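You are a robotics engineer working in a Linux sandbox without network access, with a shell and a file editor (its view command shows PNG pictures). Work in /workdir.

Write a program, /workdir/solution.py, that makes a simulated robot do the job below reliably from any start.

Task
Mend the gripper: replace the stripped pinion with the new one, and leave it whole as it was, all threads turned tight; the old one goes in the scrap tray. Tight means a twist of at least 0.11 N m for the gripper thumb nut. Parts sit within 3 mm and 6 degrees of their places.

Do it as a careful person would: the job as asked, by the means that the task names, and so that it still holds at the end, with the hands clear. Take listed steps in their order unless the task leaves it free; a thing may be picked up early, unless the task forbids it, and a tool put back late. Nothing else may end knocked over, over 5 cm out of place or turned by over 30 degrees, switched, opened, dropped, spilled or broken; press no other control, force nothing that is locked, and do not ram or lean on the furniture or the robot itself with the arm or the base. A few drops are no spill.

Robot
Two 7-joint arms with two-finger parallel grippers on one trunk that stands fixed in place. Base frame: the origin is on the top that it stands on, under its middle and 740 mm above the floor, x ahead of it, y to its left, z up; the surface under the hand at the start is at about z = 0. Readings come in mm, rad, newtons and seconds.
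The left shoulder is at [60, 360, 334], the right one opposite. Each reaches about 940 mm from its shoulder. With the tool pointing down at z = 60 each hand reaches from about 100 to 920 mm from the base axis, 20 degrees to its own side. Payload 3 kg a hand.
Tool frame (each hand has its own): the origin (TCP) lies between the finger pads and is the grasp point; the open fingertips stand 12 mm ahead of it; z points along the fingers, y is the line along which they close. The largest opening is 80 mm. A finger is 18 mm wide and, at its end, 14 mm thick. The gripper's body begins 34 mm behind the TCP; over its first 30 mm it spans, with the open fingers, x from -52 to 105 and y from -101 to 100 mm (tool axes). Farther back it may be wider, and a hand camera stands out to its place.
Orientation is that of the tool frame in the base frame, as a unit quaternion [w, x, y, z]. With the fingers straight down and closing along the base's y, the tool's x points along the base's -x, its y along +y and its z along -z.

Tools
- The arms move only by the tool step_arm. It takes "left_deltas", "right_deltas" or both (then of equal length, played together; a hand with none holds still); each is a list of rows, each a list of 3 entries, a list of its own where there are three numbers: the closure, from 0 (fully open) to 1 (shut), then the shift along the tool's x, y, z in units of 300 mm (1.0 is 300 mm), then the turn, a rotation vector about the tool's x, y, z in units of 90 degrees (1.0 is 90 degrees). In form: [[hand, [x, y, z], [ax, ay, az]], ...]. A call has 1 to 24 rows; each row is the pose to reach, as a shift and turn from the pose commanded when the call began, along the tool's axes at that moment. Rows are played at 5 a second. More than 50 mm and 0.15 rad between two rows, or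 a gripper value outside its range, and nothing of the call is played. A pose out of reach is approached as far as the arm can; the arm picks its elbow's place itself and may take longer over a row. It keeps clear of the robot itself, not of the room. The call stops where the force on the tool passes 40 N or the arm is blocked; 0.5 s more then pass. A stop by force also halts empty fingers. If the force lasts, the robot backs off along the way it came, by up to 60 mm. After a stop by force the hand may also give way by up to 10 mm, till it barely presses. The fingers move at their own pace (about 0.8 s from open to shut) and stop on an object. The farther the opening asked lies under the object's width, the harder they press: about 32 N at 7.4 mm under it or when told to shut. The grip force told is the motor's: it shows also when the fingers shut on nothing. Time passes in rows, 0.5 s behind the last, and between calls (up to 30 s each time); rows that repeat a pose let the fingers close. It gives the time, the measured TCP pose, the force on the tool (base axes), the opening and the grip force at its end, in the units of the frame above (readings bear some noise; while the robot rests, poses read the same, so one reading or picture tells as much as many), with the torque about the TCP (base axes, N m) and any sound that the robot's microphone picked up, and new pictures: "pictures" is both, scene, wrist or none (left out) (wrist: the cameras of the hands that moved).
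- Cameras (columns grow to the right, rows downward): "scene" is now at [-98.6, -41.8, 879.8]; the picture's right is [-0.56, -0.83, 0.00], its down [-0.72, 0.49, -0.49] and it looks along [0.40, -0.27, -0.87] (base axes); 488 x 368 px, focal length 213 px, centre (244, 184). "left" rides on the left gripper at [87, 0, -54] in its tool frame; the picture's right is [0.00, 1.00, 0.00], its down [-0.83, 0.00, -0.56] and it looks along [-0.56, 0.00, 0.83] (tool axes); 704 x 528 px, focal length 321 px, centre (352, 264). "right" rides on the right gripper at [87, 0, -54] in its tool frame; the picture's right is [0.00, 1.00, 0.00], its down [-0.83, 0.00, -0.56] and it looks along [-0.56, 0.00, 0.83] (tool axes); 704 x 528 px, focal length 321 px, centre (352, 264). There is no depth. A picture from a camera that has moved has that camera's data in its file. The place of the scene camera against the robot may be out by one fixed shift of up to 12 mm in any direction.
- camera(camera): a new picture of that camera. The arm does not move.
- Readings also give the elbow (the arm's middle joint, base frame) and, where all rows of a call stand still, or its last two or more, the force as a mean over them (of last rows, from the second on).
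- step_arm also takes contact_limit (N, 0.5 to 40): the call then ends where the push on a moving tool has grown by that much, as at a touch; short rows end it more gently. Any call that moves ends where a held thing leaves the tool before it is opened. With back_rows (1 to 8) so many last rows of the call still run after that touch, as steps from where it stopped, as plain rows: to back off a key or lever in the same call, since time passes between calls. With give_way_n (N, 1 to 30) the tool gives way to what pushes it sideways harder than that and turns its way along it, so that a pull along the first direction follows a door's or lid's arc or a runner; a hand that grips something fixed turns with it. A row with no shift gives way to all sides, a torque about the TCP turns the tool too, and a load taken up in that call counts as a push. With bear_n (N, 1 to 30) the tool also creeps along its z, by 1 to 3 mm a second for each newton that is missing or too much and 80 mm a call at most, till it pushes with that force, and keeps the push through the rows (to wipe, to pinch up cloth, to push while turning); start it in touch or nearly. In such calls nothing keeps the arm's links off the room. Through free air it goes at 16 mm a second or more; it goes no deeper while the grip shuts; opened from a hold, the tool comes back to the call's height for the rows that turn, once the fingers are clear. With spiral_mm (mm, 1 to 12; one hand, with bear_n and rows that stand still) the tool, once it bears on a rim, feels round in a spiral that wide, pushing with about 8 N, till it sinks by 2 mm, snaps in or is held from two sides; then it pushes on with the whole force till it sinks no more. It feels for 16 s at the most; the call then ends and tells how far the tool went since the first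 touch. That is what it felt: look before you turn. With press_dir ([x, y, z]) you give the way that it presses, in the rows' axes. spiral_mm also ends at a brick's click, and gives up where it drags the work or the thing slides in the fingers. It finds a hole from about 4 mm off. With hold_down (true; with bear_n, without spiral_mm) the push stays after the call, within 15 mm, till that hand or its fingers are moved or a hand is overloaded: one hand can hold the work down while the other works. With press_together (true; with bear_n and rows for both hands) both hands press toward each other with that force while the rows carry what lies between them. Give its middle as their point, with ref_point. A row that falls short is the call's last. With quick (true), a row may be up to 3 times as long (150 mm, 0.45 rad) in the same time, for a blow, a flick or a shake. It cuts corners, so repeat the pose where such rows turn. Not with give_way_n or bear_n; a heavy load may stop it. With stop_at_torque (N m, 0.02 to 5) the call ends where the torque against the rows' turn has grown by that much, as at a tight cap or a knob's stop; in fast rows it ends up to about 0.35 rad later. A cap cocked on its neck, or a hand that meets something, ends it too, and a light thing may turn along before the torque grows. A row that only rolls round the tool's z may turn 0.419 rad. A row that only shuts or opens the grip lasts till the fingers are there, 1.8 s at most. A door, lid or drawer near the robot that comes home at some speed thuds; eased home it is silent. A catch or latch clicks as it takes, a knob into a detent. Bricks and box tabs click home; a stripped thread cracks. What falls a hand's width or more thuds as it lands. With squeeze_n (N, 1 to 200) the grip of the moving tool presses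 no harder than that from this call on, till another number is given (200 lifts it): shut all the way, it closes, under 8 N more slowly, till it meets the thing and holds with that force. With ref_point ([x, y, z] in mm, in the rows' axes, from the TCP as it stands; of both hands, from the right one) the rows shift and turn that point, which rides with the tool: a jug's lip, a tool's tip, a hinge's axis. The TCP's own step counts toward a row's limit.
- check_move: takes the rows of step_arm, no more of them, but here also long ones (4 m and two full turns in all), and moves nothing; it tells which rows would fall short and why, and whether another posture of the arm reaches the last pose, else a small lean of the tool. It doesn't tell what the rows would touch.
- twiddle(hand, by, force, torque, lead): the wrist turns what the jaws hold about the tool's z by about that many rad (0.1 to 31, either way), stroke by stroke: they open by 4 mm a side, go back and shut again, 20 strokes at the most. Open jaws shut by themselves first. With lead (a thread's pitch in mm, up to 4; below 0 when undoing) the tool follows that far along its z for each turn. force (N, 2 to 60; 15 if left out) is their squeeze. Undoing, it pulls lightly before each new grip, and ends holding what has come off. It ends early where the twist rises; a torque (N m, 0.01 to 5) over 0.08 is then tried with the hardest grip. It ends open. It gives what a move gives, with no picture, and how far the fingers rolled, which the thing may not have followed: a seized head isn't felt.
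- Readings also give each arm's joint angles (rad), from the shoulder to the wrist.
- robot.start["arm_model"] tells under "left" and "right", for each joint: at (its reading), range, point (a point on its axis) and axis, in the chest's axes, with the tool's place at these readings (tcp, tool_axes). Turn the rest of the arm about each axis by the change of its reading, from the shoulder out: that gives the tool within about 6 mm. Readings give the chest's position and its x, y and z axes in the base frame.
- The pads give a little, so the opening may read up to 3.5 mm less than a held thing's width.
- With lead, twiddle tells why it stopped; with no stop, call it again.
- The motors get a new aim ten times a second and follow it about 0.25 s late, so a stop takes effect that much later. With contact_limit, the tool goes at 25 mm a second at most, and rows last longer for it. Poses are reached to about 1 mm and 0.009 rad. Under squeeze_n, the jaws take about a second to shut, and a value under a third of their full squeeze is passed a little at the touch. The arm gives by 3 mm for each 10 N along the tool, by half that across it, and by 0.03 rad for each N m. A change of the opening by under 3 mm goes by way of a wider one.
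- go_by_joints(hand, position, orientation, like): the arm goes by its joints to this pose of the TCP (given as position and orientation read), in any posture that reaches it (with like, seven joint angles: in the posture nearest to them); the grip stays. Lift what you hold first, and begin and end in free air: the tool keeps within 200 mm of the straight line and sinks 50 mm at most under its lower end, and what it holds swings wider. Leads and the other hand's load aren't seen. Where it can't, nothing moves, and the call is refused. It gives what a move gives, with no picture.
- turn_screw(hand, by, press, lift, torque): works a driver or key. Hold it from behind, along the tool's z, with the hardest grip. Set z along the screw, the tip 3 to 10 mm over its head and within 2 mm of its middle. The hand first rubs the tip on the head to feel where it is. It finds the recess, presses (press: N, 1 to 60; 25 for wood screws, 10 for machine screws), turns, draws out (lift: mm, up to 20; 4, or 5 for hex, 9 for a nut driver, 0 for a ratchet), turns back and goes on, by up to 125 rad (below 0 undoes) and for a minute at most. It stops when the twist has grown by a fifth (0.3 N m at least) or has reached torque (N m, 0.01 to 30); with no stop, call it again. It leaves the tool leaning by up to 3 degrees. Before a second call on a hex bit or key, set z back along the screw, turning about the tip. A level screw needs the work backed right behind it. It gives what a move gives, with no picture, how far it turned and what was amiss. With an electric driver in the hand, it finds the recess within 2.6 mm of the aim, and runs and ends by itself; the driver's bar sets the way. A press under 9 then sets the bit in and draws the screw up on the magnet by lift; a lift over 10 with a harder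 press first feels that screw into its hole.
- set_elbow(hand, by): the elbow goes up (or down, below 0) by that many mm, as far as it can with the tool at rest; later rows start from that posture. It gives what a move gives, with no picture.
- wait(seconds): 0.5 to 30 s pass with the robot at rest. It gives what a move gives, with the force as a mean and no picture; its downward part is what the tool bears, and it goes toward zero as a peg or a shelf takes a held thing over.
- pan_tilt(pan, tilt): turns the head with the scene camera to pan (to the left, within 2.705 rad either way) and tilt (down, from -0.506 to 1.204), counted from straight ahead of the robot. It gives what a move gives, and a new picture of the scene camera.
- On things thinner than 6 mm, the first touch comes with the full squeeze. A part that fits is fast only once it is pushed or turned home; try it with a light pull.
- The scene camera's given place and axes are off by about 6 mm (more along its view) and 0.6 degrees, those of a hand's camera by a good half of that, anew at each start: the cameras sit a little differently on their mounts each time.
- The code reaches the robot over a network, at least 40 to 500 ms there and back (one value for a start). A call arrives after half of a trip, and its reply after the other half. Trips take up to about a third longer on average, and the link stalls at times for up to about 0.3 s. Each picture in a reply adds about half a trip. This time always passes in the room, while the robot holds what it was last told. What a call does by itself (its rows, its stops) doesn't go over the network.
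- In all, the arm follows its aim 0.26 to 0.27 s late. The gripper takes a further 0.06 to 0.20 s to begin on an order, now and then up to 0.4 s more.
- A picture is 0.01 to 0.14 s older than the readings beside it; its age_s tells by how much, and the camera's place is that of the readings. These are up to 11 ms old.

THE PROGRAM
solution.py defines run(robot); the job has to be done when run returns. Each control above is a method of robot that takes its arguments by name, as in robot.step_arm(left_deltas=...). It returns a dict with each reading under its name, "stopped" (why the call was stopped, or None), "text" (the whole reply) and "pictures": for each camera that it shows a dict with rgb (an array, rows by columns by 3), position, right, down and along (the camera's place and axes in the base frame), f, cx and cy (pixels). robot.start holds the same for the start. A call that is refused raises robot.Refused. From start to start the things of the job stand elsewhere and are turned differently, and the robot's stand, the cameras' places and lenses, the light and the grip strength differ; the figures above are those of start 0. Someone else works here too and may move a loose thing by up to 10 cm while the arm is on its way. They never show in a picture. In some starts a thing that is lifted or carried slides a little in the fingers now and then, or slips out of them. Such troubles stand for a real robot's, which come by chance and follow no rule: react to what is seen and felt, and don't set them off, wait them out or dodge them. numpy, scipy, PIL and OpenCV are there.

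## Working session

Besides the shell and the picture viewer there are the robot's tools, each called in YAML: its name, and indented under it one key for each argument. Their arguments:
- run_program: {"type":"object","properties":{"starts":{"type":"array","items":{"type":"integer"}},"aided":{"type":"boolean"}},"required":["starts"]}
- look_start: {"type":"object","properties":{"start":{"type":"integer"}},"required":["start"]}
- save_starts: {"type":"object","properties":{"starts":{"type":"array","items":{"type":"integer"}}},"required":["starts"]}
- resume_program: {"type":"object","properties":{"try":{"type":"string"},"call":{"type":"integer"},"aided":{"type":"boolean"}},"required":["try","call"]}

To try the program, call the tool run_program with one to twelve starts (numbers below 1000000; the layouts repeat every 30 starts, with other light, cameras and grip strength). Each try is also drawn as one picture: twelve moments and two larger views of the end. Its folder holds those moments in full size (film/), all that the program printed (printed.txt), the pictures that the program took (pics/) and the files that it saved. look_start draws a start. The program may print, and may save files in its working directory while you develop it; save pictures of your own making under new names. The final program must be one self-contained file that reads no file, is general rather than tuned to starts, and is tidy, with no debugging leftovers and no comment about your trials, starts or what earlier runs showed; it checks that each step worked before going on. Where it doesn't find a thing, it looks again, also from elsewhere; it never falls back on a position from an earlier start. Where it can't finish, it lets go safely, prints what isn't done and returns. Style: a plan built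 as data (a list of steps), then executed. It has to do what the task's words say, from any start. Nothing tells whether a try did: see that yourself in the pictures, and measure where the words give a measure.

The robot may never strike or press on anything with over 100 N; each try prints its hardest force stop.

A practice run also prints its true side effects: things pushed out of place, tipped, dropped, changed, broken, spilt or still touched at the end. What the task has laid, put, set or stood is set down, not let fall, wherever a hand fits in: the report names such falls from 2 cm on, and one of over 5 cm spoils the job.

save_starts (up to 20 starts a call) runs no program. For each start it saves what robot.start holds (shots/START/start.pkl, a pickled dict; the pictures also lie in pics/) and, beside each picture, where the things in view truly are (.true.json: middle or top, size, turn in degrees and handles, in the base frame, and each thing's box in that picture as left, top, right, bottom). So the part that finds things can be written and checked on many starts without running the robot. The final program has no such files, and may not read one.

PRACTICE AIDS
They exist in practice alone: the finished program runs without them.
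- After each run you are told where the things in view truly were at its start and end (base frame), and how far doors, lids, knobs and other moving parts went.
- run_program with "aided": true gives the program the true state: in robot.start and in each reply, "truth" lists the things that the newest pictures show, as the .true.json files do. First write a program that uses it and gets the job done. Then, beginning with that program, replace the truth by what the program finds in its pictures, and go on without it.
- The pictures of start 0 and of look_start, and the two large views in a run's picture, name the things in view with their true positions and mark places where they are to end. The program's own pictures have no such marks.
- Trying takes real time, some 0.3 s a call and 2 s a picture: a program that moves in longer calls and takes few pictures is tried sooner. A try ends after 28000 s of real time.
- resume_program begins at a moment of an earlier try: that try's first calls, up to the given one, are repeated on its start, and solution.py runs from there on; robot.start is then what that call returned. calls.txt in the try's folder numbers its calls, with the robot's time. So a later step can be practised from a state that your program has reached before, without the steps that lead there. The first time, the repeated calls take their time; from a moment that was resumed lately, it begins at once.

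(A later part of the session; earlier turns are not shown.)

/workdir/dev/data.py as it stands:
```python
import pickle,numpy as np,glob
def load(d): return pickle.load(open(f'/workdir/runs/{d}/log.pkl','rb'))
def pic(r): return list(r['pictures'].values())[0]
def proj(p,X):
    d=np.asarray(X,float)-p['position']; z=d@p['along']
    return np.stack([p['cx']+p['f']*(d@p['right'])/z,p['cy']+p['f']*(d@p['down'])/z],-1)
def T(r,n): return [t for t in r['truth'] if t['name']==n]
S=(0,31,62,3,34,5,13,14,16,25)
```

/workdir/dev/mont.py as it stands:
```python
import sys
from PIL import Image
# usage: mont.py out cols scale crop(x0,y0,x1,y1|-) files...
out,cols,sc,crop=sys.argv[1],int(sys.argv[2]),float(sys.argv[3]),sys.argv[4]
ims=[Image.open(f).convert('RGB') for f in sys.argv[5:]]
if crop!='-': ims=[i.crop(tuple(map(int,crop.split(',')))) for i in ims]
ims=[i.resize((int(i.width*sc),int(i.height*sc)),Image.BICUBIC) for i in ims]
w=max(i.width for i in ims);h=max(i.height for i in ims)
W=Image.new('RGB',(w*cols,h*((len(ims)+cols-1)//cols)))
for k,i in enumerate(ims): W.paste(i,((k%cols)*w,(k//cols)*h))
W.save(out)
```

View /workdir/start0/pics/000_scene.png

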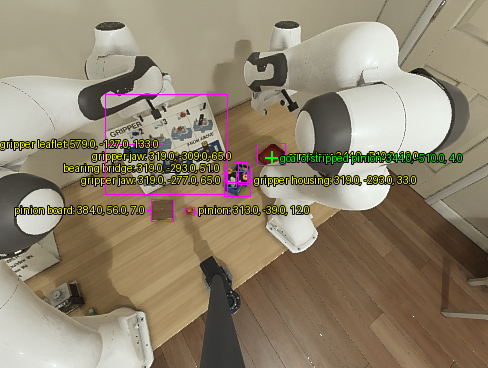

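```bash
cd /workdir; cat layouts.py; python3 layouts.py; ls runs/009_start2 runs/009_start2/pics runs/007_start0/pics; cat runs/009_start2/out.txt | cut -c1-260 | tail -60
```

```text
import json,pickle
for s in range(30):
    t=json.load(open(f'shots/{s}/pics/000_scene.true.json'))['things']
    d=pickle.load(open(f'shots/{s}/start.pkl','rb'))
    o=[]
    for x in t:
        if x['name'] in('gripper housing','pinion','scrap tray','pinion board','gripper leaflet'):
            o.append("%s(%d,%d,%d|%d)"%(x['name'].split()[-1][:4],*x['centre'],x['yaw']))
    print(s,' '.join(o),'L',[int(v) for v in d['left_position']],'R',[int(v) for v in d['right_position']], len(t))
0 hous(319,-293,33|-58) pini(313,-39,12|91) leaf(579,-127,133|-93) tray(344,-510,12|-80) boar(384,56,7|-117) L [581, -103, 312] R [377, -510, 288] 12
1 hous(302,-53,33|-117) pini(140,-175,12|50) leaf(493,-269,133|-90) tray(262,-230,12|-164) boar(290,132,7|-110) L [565, 46, 296] R [467, -336, 275] 11
2 hous(309,-117,33|-106) pini(324,54,12|74) leaf(553,-140,133|-92) boar(344,151,7|-100) L [558, 44, 275] R [364, -408, 336] 11
3 hous(317,46,33|-77) pini(313,392,12|135) leaf(591,64,133|-83) tray(389,-225,12|-95) boar(370,282,7|-94) L [534, 204, 312] R [585, -251, 266] 9
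4 hous(209,-229,33|-95) pini(258,-16,12|122) leaf(527,-102,133|-88) tray(286,-404,12|-62) boar(321,88,7|-82) L [635, -64, 253] R [412, -458, 338] 9
5 hous(281,36,33|-87) pini(451,9,12|89) leaf(599,38,133|-92) boar(407,287,7|-103) L [511, 266, 348] R [603, -222, 348] 8
6 hous(248,20,33|-105) pini(374,96,12|-120) leaf(605,-72,133|-82) boar(363,233,7|-75) tray(331,-148,12|80) L [552, 190, 275] R [486, -217, 340] 9
7 hous(337,62,33|-112) pini(147,83,12|-45) leaf(555,12,133|-89) boar(301,231,7|-115) L [562, 280, 333] R [644, -231, 298] 8
8 hous(333,-118,33|-81) pini(278,67,20|168) leaf(540,-232,133|-91) tray(255,-387,12|-68) boar(313,97,7|-100) L [569, 3, 308] R [476, -468, 335] 10
9 hous(285,74,33|-132) pini(471,136,12|-60) leaf(616,54,133|-87) boar(400,300,7|-97) tray(326,-187,12|-99) L [622, 299, 299] R [626, -235, 296] 9
10 hous(329,56,33|-73) pini(197,106,12|-105) leaf(547,37,133|-86) boar(296,337,7|-79) L [529, 284, 316] R [622, -164, 338] 8
11 hous(322,-161,33|-144) tray(323,-404,12|-61) leaf(550,-230,133|-90) boar(306,85,7|-74) L [540, -34, 359] R [485, -500, 280] 8
12 hous(305,-65,33|-104) pini(105,-154,12|-27) leaf(503,-140,133|-92) tray(265,-397,12|-103) boar(302,141,7|-108) L [557, 45, 279] R [412, -395, 342] 11
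13 hous(123,126,33|-146) pini(414,248,12|130) leaf(591,205,133|-95) tray(362,102,12|-78) boar(362,426,7|-59) L [445, 495, 357] R [521, 34, 323] 9
14 hous(405,-162,33|-96) pini(405,135,20|-91) leaf(576,-206,133|-90) tray(387,-382,12|-114) boar(371,130,7|-96) L [520, -12, 275] R [439, -435, 315] 12
15 hous(309,-292,33|-127) pini(417,-92,12|-154) leaf(573,-166,133|-93) tray(400,-499,12|-110) boar(353,36,7|-89) L [566, -114, 338] R [450, -498, 320] 10
16 hous(350,34,33|-74) pini(404,271,17|130) boar(348,290,7|-90) leaf(612,-17,133|-88) tray(292,-209,12|-83) L [498, 247, 259] R [475, -194, 351] 11
17 hous(211,-191,33|-95) leaf(521,-269,133|-86) tray(294,-393,12|-112) L [565, -11, 351] R [418, -520, 361] 7
18 hous(319,-122,33|-80) pini(301,60,12|66) leaf(607,-173,133|-88) tray(384,-459,12|-52) boar(404,69,7|-117) L [606, -24, 327] R [471, -471, 338] 9
19 hous(228,35,33|-92) pini(380,92,12|136) leaf(556,144,133|-95) tray(251,-155,12|-102) boar(293,325,7|-118) L [607, 318, 292] R [524, -206, 293] 11
20 hous(291,-113,33|-102) pini(287,6,12|34) leaf(580,-28,133|-94) tray(323,-388,12|-103) boar(363,126,7|-121) L [553, -87, 324] R [454, -469, 361] 11
21 hous(301,62,33|-88) pini(321,357,20|167) leaf(600,80,133|-90) tray(331,-122,12|-91) boar(369,382,7|-101) L [577, 383, 336] R [552, -189, 257] 11
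22 hous(368,-104,33|-66) pini(334,92,17|146) leaf(600,-69,133|-95) tray(346,-342,12|-65) boar(341,148,7|-80) L [514, -15, 334] R [418, -371, 296] 12
23 hous(308,-100,33|-56) pini(231,115,12|73) leaf(545,-212,133|-84) tray(286,-276,12|-1) boar(311,134,7|-97) L [604, 67, 334] R [508, -434, 336] 9
24 hous(285,3,33|-56) pini(414,9,12|-74) leaf(597,56,133|-96) tray(403,-235,12|-89) boar(365,311,7|-82) L [569, 200, 341] R [595, -315, 340] 9
25 hous(141,-125,33|-98) pini(311,81,12|-117) leaf(598,-182,133|-90) tray(341,-283,12|-82) boar(356,235,7|-123) L [482, -48, 265] R [436, -537, 349] 11
26 hous(170,-170,33|-60) pini(342,-193,12|100) tray(375,-451,12|-71) leaf(604,-185,133|-99) boar(353,35,7|-96) L [525, -9, 340] R [453, -496, 302] 11
27 hous(360,-152,33|-124) pini(330,140,20|-109) leaf(595,-76,133|-88) tray(344,-410,12|-76) boar(345,110,7|-87) L [557, -45, 349] R [307, -414, 345] 12
28 hous(316,-118,33|-89) pini(323,143,17|-67) leaf(579,-216,133|-75) tray(320,-403,12|-82) boar(370,107,7|-113) L [612, 3, 298] R [414, -507, 361] 9
29 hous(177,-110,33|-87) pini(168,152,12|56) leaf(501,-96,133|-93) tray(310,-110,12|65) boar(276,178,7|-112) L [546, -8, 291] R [389, -539, 323] 11
runs/007_start0/pics:
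000_left.json
000_left.png
000_right.json
000_right.png
000_scene.json
000_scene.png
006_left.json
006_left.png
007_right.json
007_right.png
008_scene.json
008_scene.png
012_left.json
012_left.png
013_left.json
013_left.png
014_left.json
014_left.png
016_left.json
016_left.png
017_left.json
017_left.png
019_left.json
019_left.png
023_left.json
023_left.png

runs/009_start2:
calls.txt
film
film.png
log.pkl
out.txt
pics
printed.txt
solution.py

runs/009_start2/pics:
000_left.json
000_left.png
000_right.json
000_right.png
000_scene.json
000_scene.png
006_left.json
006_left.png
007_left.json
007_left.png
009_left.json
009_left.png
010_left.json
010_left.png
011_left.json
011_left.png
013_left.json
013_left.png
064_left.json
064_left.png
066_left.json
066_left.png
069_left.json
069_left.png
071_left.json
071_left.png
074_left.json
074_left.png
076_left.json
076_left.png
079_left.json
079_left.png
081_left.json
081_left.png
084_left.json
084_left.png
092_left.json
092_left.png
094_left.json
094_left.png
101_left.json
101_left.png
105_left.json
105_left.png
107_left.json
107_left.png
109_left.json
109_left.png
113_left.json
113_left.png
152_left.json
152_left.png
155_left.json
155_left.png
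161_left.json
161_left.png
165_left.json
165_left.png
167_left.json
167_left.png
170_left.json
170_left.png
173_left.json
173_left.png
182_left.json
182_left.png
184_left.json
184_left.png
191_left.json
191_left.png
193_left.json
193_left.png
196_left.json
196_left.png
198_left.json
198_left.png
201_left.json
201_left.png
204_left.json
204_left.png
206_left.json
206_left.png
214_left.json
214_left.png
216_left.json
216_left.png
223_left.json
223_left.png
229_left.json
229_left.png
232_left.json
232_left.png
235_left.json
235_left.png
237_left.json
237_left.png
[0, 0, -10] [-0.  -0.4 -0.3]
[1, 0, 0] [-0.1  0.4 -0.4]
[1, 0, 0] [-0.1  0.2 -0.6]
[-1, 0, 0] [-0.1  0.7 -0.5]
[0, 0, 0] [-0.   0.7 -0.4]
fine 4 [ 0.11  0.05 -0.6 ]
11 4.774789113480821 [([271.0, -106.0, 67.0], 174.0, [59.0, 75.0]), ([348.0, -126.0, 63.0], -105.0, [55.0, 71.0])] 104.8
12 5.172688206270889 [([270.0, -106.0, 68.0], -43.0, [60.0, 76.0]), ([348.0, -126.0, 63.0], -104.0, [55.0, 71.0])] 109.7
13 5.570587299060958 [([271.0, -106.0, 68.0], 101.0, [60.0, 76.0]), ([348.0, -126.0, 63.0], -104.0, [55.0, 71.0])] 114.8
14 5.968486391851026 [([271.0, -107.0, 69.0], -116.0, [61.0, 77.0]), ([348.0, -126.0, 63.0], -104.0, [55.0, 71.0])] 119.4
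15 6.3663854846410945 [([271.0, -107.0, 69.0], 27.0, [61.0, 77.0]), ([348.0, -126.0, 63.0], -104.0, [55.0, 71.0])] 124.1
16 6.764284577431163 [([271.0, -106.0, 69.0], 171.0, [61.0, 77.0]), ([348.0, -126.0, 63.0], -104.0, [55.0, 71.0])] 128.8
17 7.162183670221231 [([270.0, -107.0, 69.0], -45.0, [61.0, 77.0]), ([348.0, -126.0, 63.0], -104.0, [55.0, 71.0])] 133.8
18 7.5600827630113 [([271.0, -106.0, 69.0], 99.0, [61.0, 77.0]), ([348.0, -126.0, 63.0], -104.0, [55.0, 71.0])] 138.9
19 7.957981855801369 [([270.0, -107.0, 69.0], -117.0, [61.0, 77.0]), ([348.0, -126.0, 63.0], -104.0, [55.0, 71.0])] 143.5
fine 4 [-0.39 -0.65  0.1 ]
grip [269.9, -107.0, 77.0] [0.04, 0.18, 0.35] -0.02 23.0 30.6 None 153.5
lift [270.0, -106.9, 79.0] [0.15, 0.26, 0.08] 0.01 23.0 30.3 None 155.1
lift [270.0, -106.9, 80.7] [0.29, 0.17, 0.12] -0.02 23.0 30.3 None 156.5
lift [270.1, -106.6, 84.8] [0.11, 0.19, -0.02] -0.01 23.0 30.6 None 157.9
lift [270.2, -106.7, 92.7] [0.07, 0.11, 0.03] -0.01 23.0 30.5 None 159.4
[('mb nut', [270.0, -107.0, 116.0], -117.0, 0), ('mb nut', [348.0, -126.0, 63.0], -104.0, 0)]
down [300.9, -299.7, 16.3] [0.1, 0.0, 0.5] 0.04 23.0 31.1 stopped in row 1 (left hand): the force on the tool changed by as much as was asked; the commanded pose now lies on the row's line, as far along as the tool got 165.2
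open [300.9, -299.7, 16.3] [0.02, -0.14, 0.18] 0.01 30.6 0.1 None 166.9
[('mb nut', [301.0, -300.0, 8.0], -101.0, 0), ('mb nut', [348.0, -126.0, 63.0], -104.0, 0)]
housing [0.84 1.   1.85] 82 [('er jaw', [298.0, -127.0, 65.0], -105.0, 0), ('er jaw', [320.0, -105.0, 65.0], 76.0, 0), ('pinion', [324.0, 54.0, 12.0], 74.0, 0), ('bridge', [309.0, -116.0, 51.0], -104.0, 0), ('mb nut', [301.0, -300.0, 8.0], -101.0, 0), ('mb nut
fine 4 [ 0.14 -0.95 -0.4 ]
fine 4 [ 0.44 -0.15 -0.3 ]
grip [347.8, -125.8, 77.2] [0.04, 0.16, 0.01] -0.01 23.0 33.8 None 272.1
lift [348.0, -126.0, 78.4] [0.18, 0.0, -0.12] 0.02 23.0 34.2 None 273.9
lift [347.8, -125.9, 80.4] [0.05, -0.05, -0.4] 0.0 23.0 34.3 None 275.2
lift [347.9, -125.9, 84.3] [0.02, 0.04, -0.16] 0.0 23.0 34.0 None 276.6
lift [348.3, -125.1, 92.3] [0.14, -0.32, -0.04] -0.01 23.0 33.9 None 278.1
[('mb nut', [301.0, -300.0, 8.0], -101.0, 0), ('mb nut', [350.0, -126.0, 117.0], -48.0, 0)]
down [354.2, -300.7, 15.6] [-1.2, -0.3, 0.0] 0.05 23.0 33.8 stopped in row 1 (left hand): the force on the tool changed by as much as was asked; the commanded pose now lies on the row's line, as far along as the tool got 284.0
open [353.9, -300.5, 15.4] [-0.17, 0.16, 0.04] -0.01 31.0 0.1 None 285.7
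[('mb nut', [301.0, -300.0, 8.0], -101.0, 0), ('mb nut', [356.0, -301.0, 8.0], -32.0, 0)]
housing [1.06 0.59 2.02] 11 [('er jaw', [301.0, -138.0, 65.0], -94.0, 0), ('er jaw', [318.0, -112.0, 65.0], 87.0, 0), ('pinion', [324.0, 54.0, 12.0], 74.0, 0), ('bridge', [309.0, -125.0, 51.0], -93.0, 0), ('mb nut', [301.0, -300.0, 8.0], -101.0, 0), ('mb nut',
at bridge [336.6, -123.7, 66.8] [0.0, -0.3, -0.7] 0.02 38.2 0.1 stopped in row 1 (left hand): the force on the tool changed by as much as was asked; the commanded pose now lies on the row's line, as far along as the tool got 295.3
fine 4 [ 0.02 -0.16  0.4 ]
grip [335.6, -124.0, 61.8] [-0.02, -0.24, 0.08] 0.02 26.8 33.8 None 302.5
lift [335.5, -124.2, 64.6] [0.31, 0.13, -0.06] 0.0 26.8 34.2 None 304.2
lift [335.4, -124.1, 69.7] [0.16, 0.16, -0.34] -0.01 26.8 34.5 None 305.5
lift [335.6, -124.3, 77.9] [0.17, 0.21, 0.1] 0.0 26.8 34.3 None 307.0
lift [335.6, -124.3, 86.1] [-0.13, 0.1, -0.04] -0.01 26.8 34.2 None 308.5
[('pinion', [324.0, 54.0, 12.0], 74.0, 0), ('bridge', [313.0, -116.0, 114.0], -107.0, 0), ('pinion', [311.0, -117.0, 48.0], -106.0, 0), (' board', [344.0, 151.0, 7.0], -100.0, 0)]
down [328.4, -380.1, 20.2] [-1.4, 0.1, 0.8] 0.02 20.3 0.1 stopped in row 1 (left hand): the force on the tool changed by as much as was asked; the commanded pose now lies on the row's line, as far along as the tool got 315.7
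open [328.5, -380.0, 20.1] [-0.29, -0.3, -0.25] 0.0 40.1 0.0 None 317.4
[('bridge', [302.0, -378.0, 4.0], -91.0, 0)]
housing [ 2.74  0.45 -1.56] 76 [('er jaw', [300.0, -127.0, 65.0], -107.0, 0), ('er jaw', [323.0, -105.0, 65.0], 72.0, 0), ('pinion', [324.0, 54.0, 12.0], 74.0, 0), ('bridge', [302.0, -378.0, 4.0], -91.0, 0), ('mb nut', [301.0, -300.0, 8.0], -101.0, 0), ('mb nu
at old [312.2, -116.4, 58.7] [1.1, 0.3, 0.1] -0.01 25.8 0.0 stopped in row 1 (left hand): the force on the tool changed by as much as was asked; the commanded pose now lies on the row's line, as far along as the tool got 328.7
fine 4 [-0.07 -0.72  0.4 ]
grip [311.1, -117.2, 61.8] [-0.24, -0.37, 0.22] 0.0 14.9 31.7 None 335.4
lift [310.8, -117.2, 64.9] [0.11, -0.21, 0.14] 0.0 14.9 32.0 None 337.1
lift [310.7, -117.3, 70.1] [-0.24, 0.06, -0.15] -0.01 14.9 30.9 None 338.4
lift [312.1, -116.8, 77.6] [0.19, 0.1, -0.18] -0.01 14.9 31.9 None 339.9
lift [311.7, -117.4, 86.0] [0.02, -0.08, -0.08] 0.0 14.9 31.5 None 341.4
[('er jaw', [300.0, -127.0, 65.0], -107.0, 0), ('er jaw', [323.0, -106.0, 65.0], 73.0, 0), ('pinion', [324.0, 54.0, 12.0], 74.0, 0), ('pinion', [312.0, -117.0, 122.0], -107.0, 0), (' board', [344.0, 151.0, 7.0], -100.0, 0)]
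down [144.9, -135.9, 29.8] [-0.6, 0.1, 1.8] -0.03 14.5 30.8 stopped in row 1 (left hand): the force on the tool changed by as much as was asked; the commanded pose now lies on the row's line, as far along as the tool got 347.8
housing [ 2.76  0.04 -1.59] 83 [('er jaw', [300.0, -127.0, 65.0], -107.0, 0), ('er jaw', [323.0, -106.0, 65.0], 73.0, 0), ('pinion', [324.0, 54.0, 12.0], 74.0, 0), ('bridge', [302.0, -378.0, 4.0], -91.0, 0), ('mb nut', [301.0, -300.0, 8.0], -101.0, 0), ('mb nu
```

```bash
cd /workdir; python3 dev/mont.py /tmp/m1.png 2 1 - runs/007_start0/pics/006_left.png runs/007_start0/pics/007_right.png runs/007_start16/pics/006_left.png runs/007_start16/pics/007_right.png; python3 - <<'E'
import pickle
fix,log=pickle.load(open('/workdir/runs/009_start2/log.pkl','rb'))
from PIL import Image
import os
os.makedirs('/tmp/l9',exist_ok=True)
for i,(t,r,_) in enumerate(log):
    p=list(r['pictures'].values())[0]
    Image.fromarray(p['rgb']).save(f'/tmp/l9/{i:02d}.png'); print(i,t,end='; ')
E
```

```text
0 turn; 1 turn; 2 turn; 3 turn; 4 turn; 5 turn; 6 turn; 7 turn; 8 turn; 9 nut before grip; 10 nut gripped; 11 nut lifted; 12 nut down; 13 nut released; 14 nut on table; 15 housing; 16 nut before grip; 17 nut gripped; 18 nut lifted; 19 nut down; 20 nut released; 21 nut on table; 22 housing; 23 bridge before grip; 24 bridge gripped; 25 bridge lifted; 26 bridge carried; 27 bridge down; 28 bridge released; 29 bridge on table; 30 housing; 31 open housing; 32 old before grip; 33 old gripped; 34 old lifted; 35 tray; 36 housing; 37 bare; 38 bare; 
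```

View /tmp/m1.png

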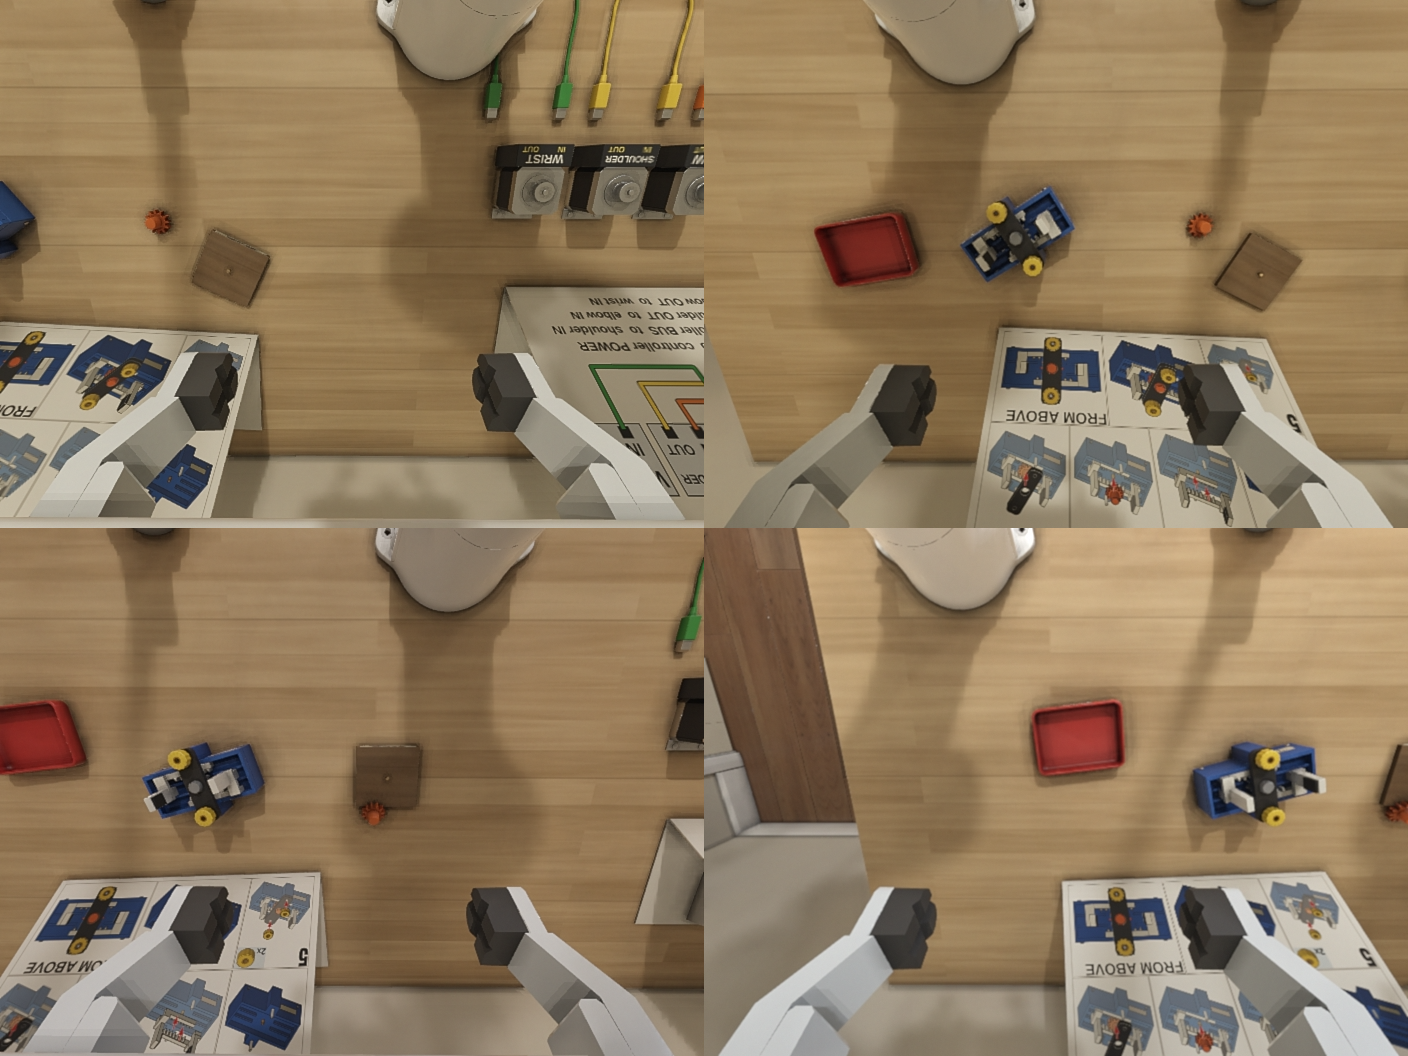

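```bash
cd /tmp/l9; python3 /workdir/dev/mont.py /tmp/m1.png 3 0.75 - 09.png 10.png 11.png 14.png 22.png 23.png 24.png 25.png 29.png; python3 /workdir/dev/mont.py /tmp/m2.png 2 1 - 30.png 31.png 33.png 34.png 37.png 38.png
```

```text
(no output)
```

View /tmp/m1.png

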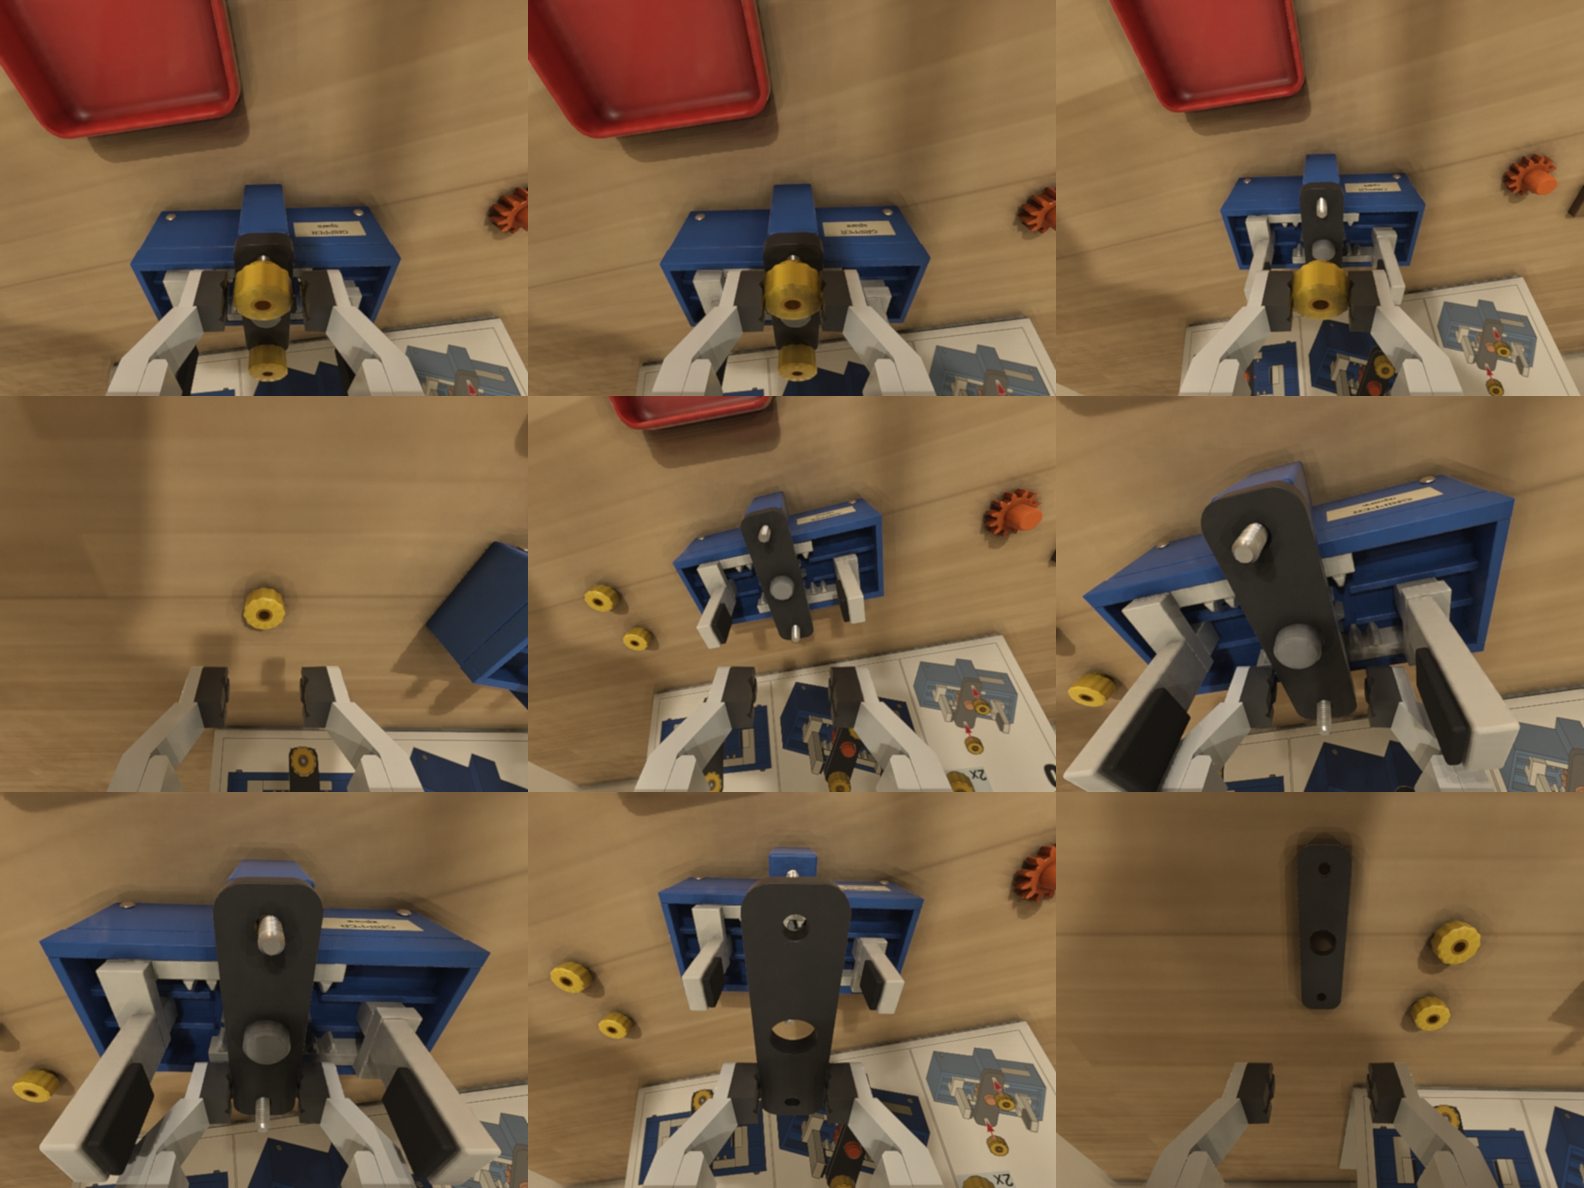

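View /tmp/m2.png

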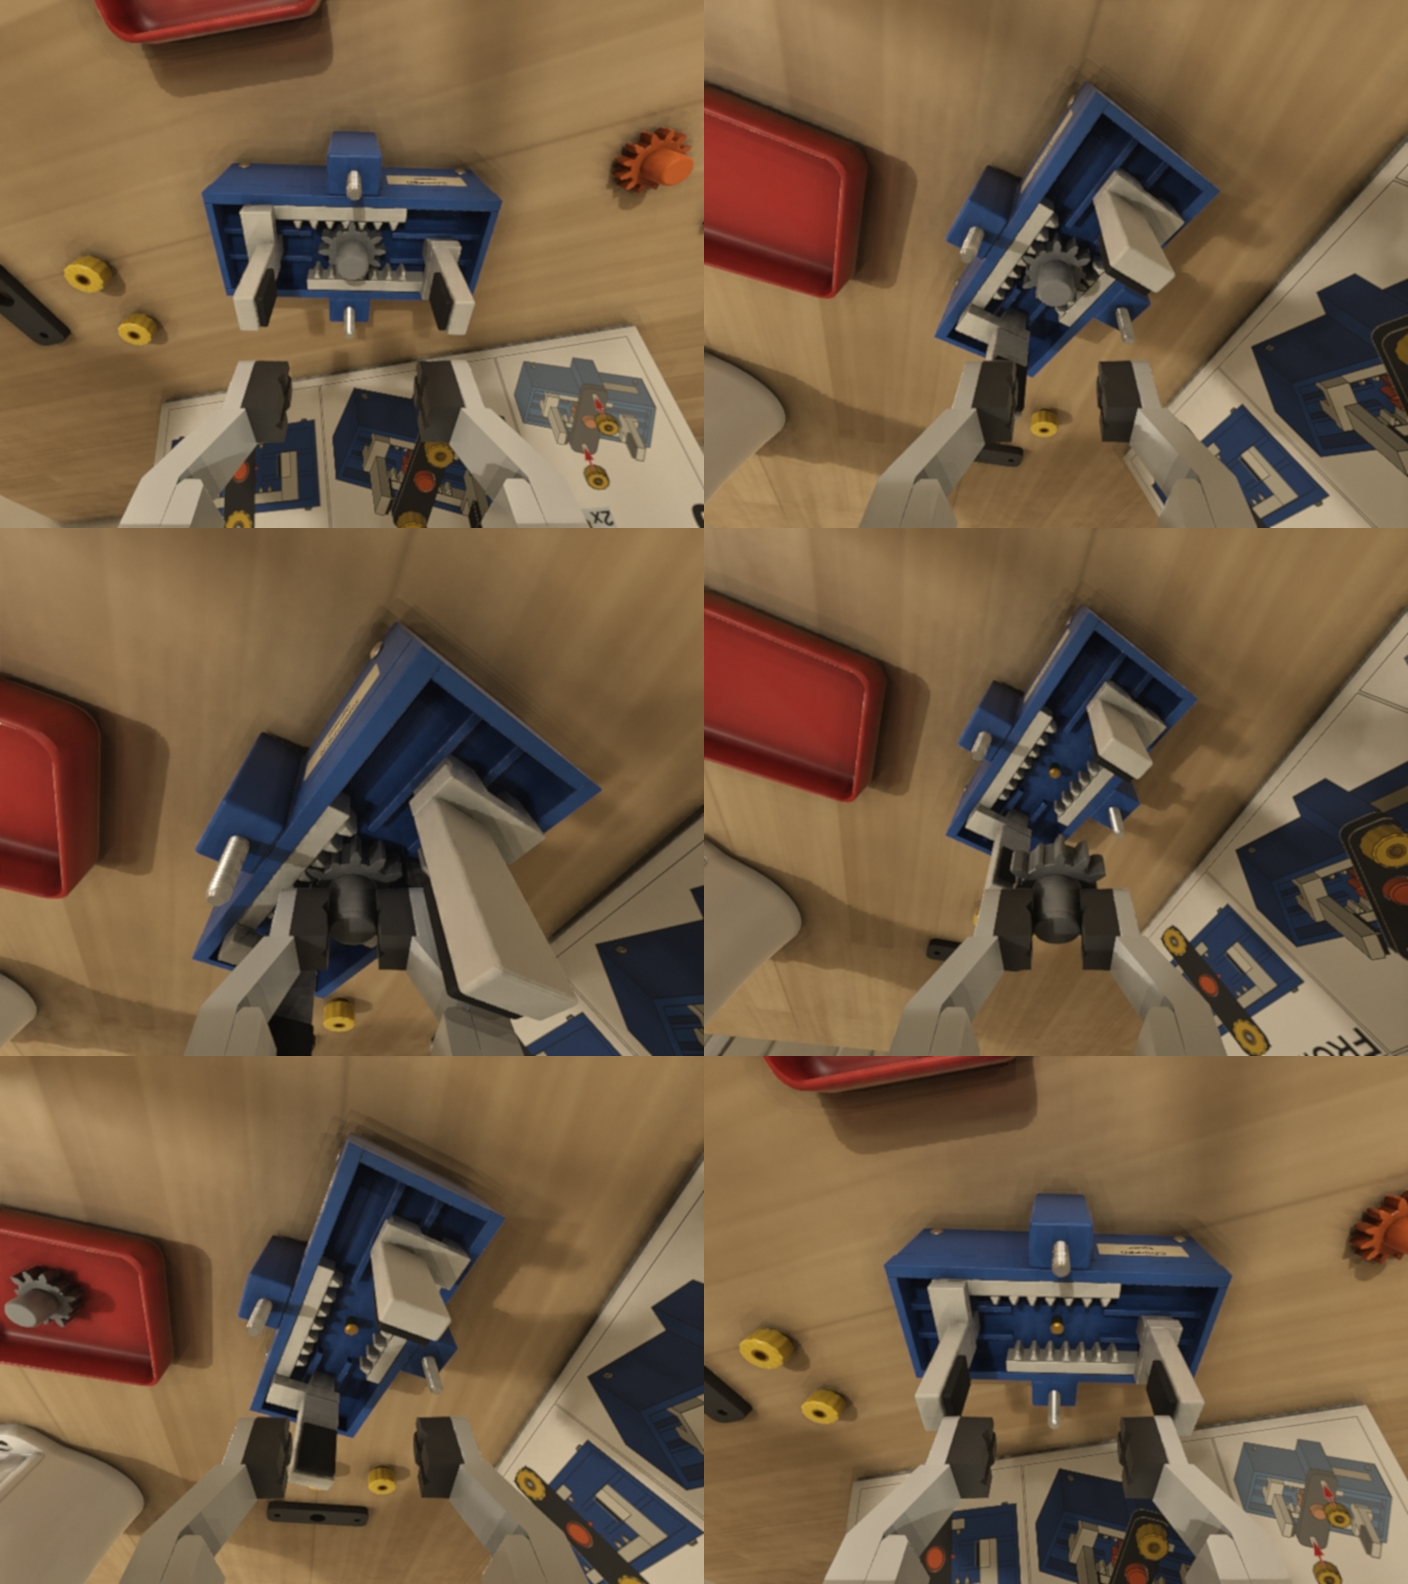

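```bash
cd /workdir/dev; cat > feat.py <<'E'
import pickle,numpy as np,cv2,sys
from data import *
from PIL import Image
def feats(rgb):
    g=np.log(cv2.GaussianBlur(rgb.astype(np.float32),(0,0),.8)+6)
    f=np.stack([g[...,0]-g[...,1],g[...,1]-g[...,2],g[...,1]],-1)
    m=(abs(f[...,0]-.23)<.12)&(abs(f[...,1]-.38)<.2)
    return f-np.median(f[m],0),np.median(f[m],0)
fix,log=load('009_start2')
rows=[]
for i in (21,25,29,34,37):
    p=pic(log[i][1]); f,w=feats(p['rgb']); print(i,w)
    ims=[p['rgb']]+[cv2.applyColorMap(np.clip(128+f[...,k]*s,0,255).astype(np.uint8),cv2.COLORMAP_JET)[...,::-1] for k,s in ((0,300),(1,220),(2,80))]
    rows.append(np.hstack([cv2.resize(np.ascontiguousarray(a),None,fx=.6,fy=.6,interpolation=cv2.INTER_AREA) for a in ims]))
Image.fromarray(np.vstack(rows)).save('/tmp/m1.png')
E
python3 feat.py
```

```text
21 [0.23463774 0.4122343  4.7048907 ]
25 [0.22517681 0.40394974 4.7866592 ]
29 [0.24659157 0.43250036 4.5797977 ]
34 [0.22253752 0.39329863 4.7107544 ]
37 [0.2240305  0.38905907 4.7408295 ]
```

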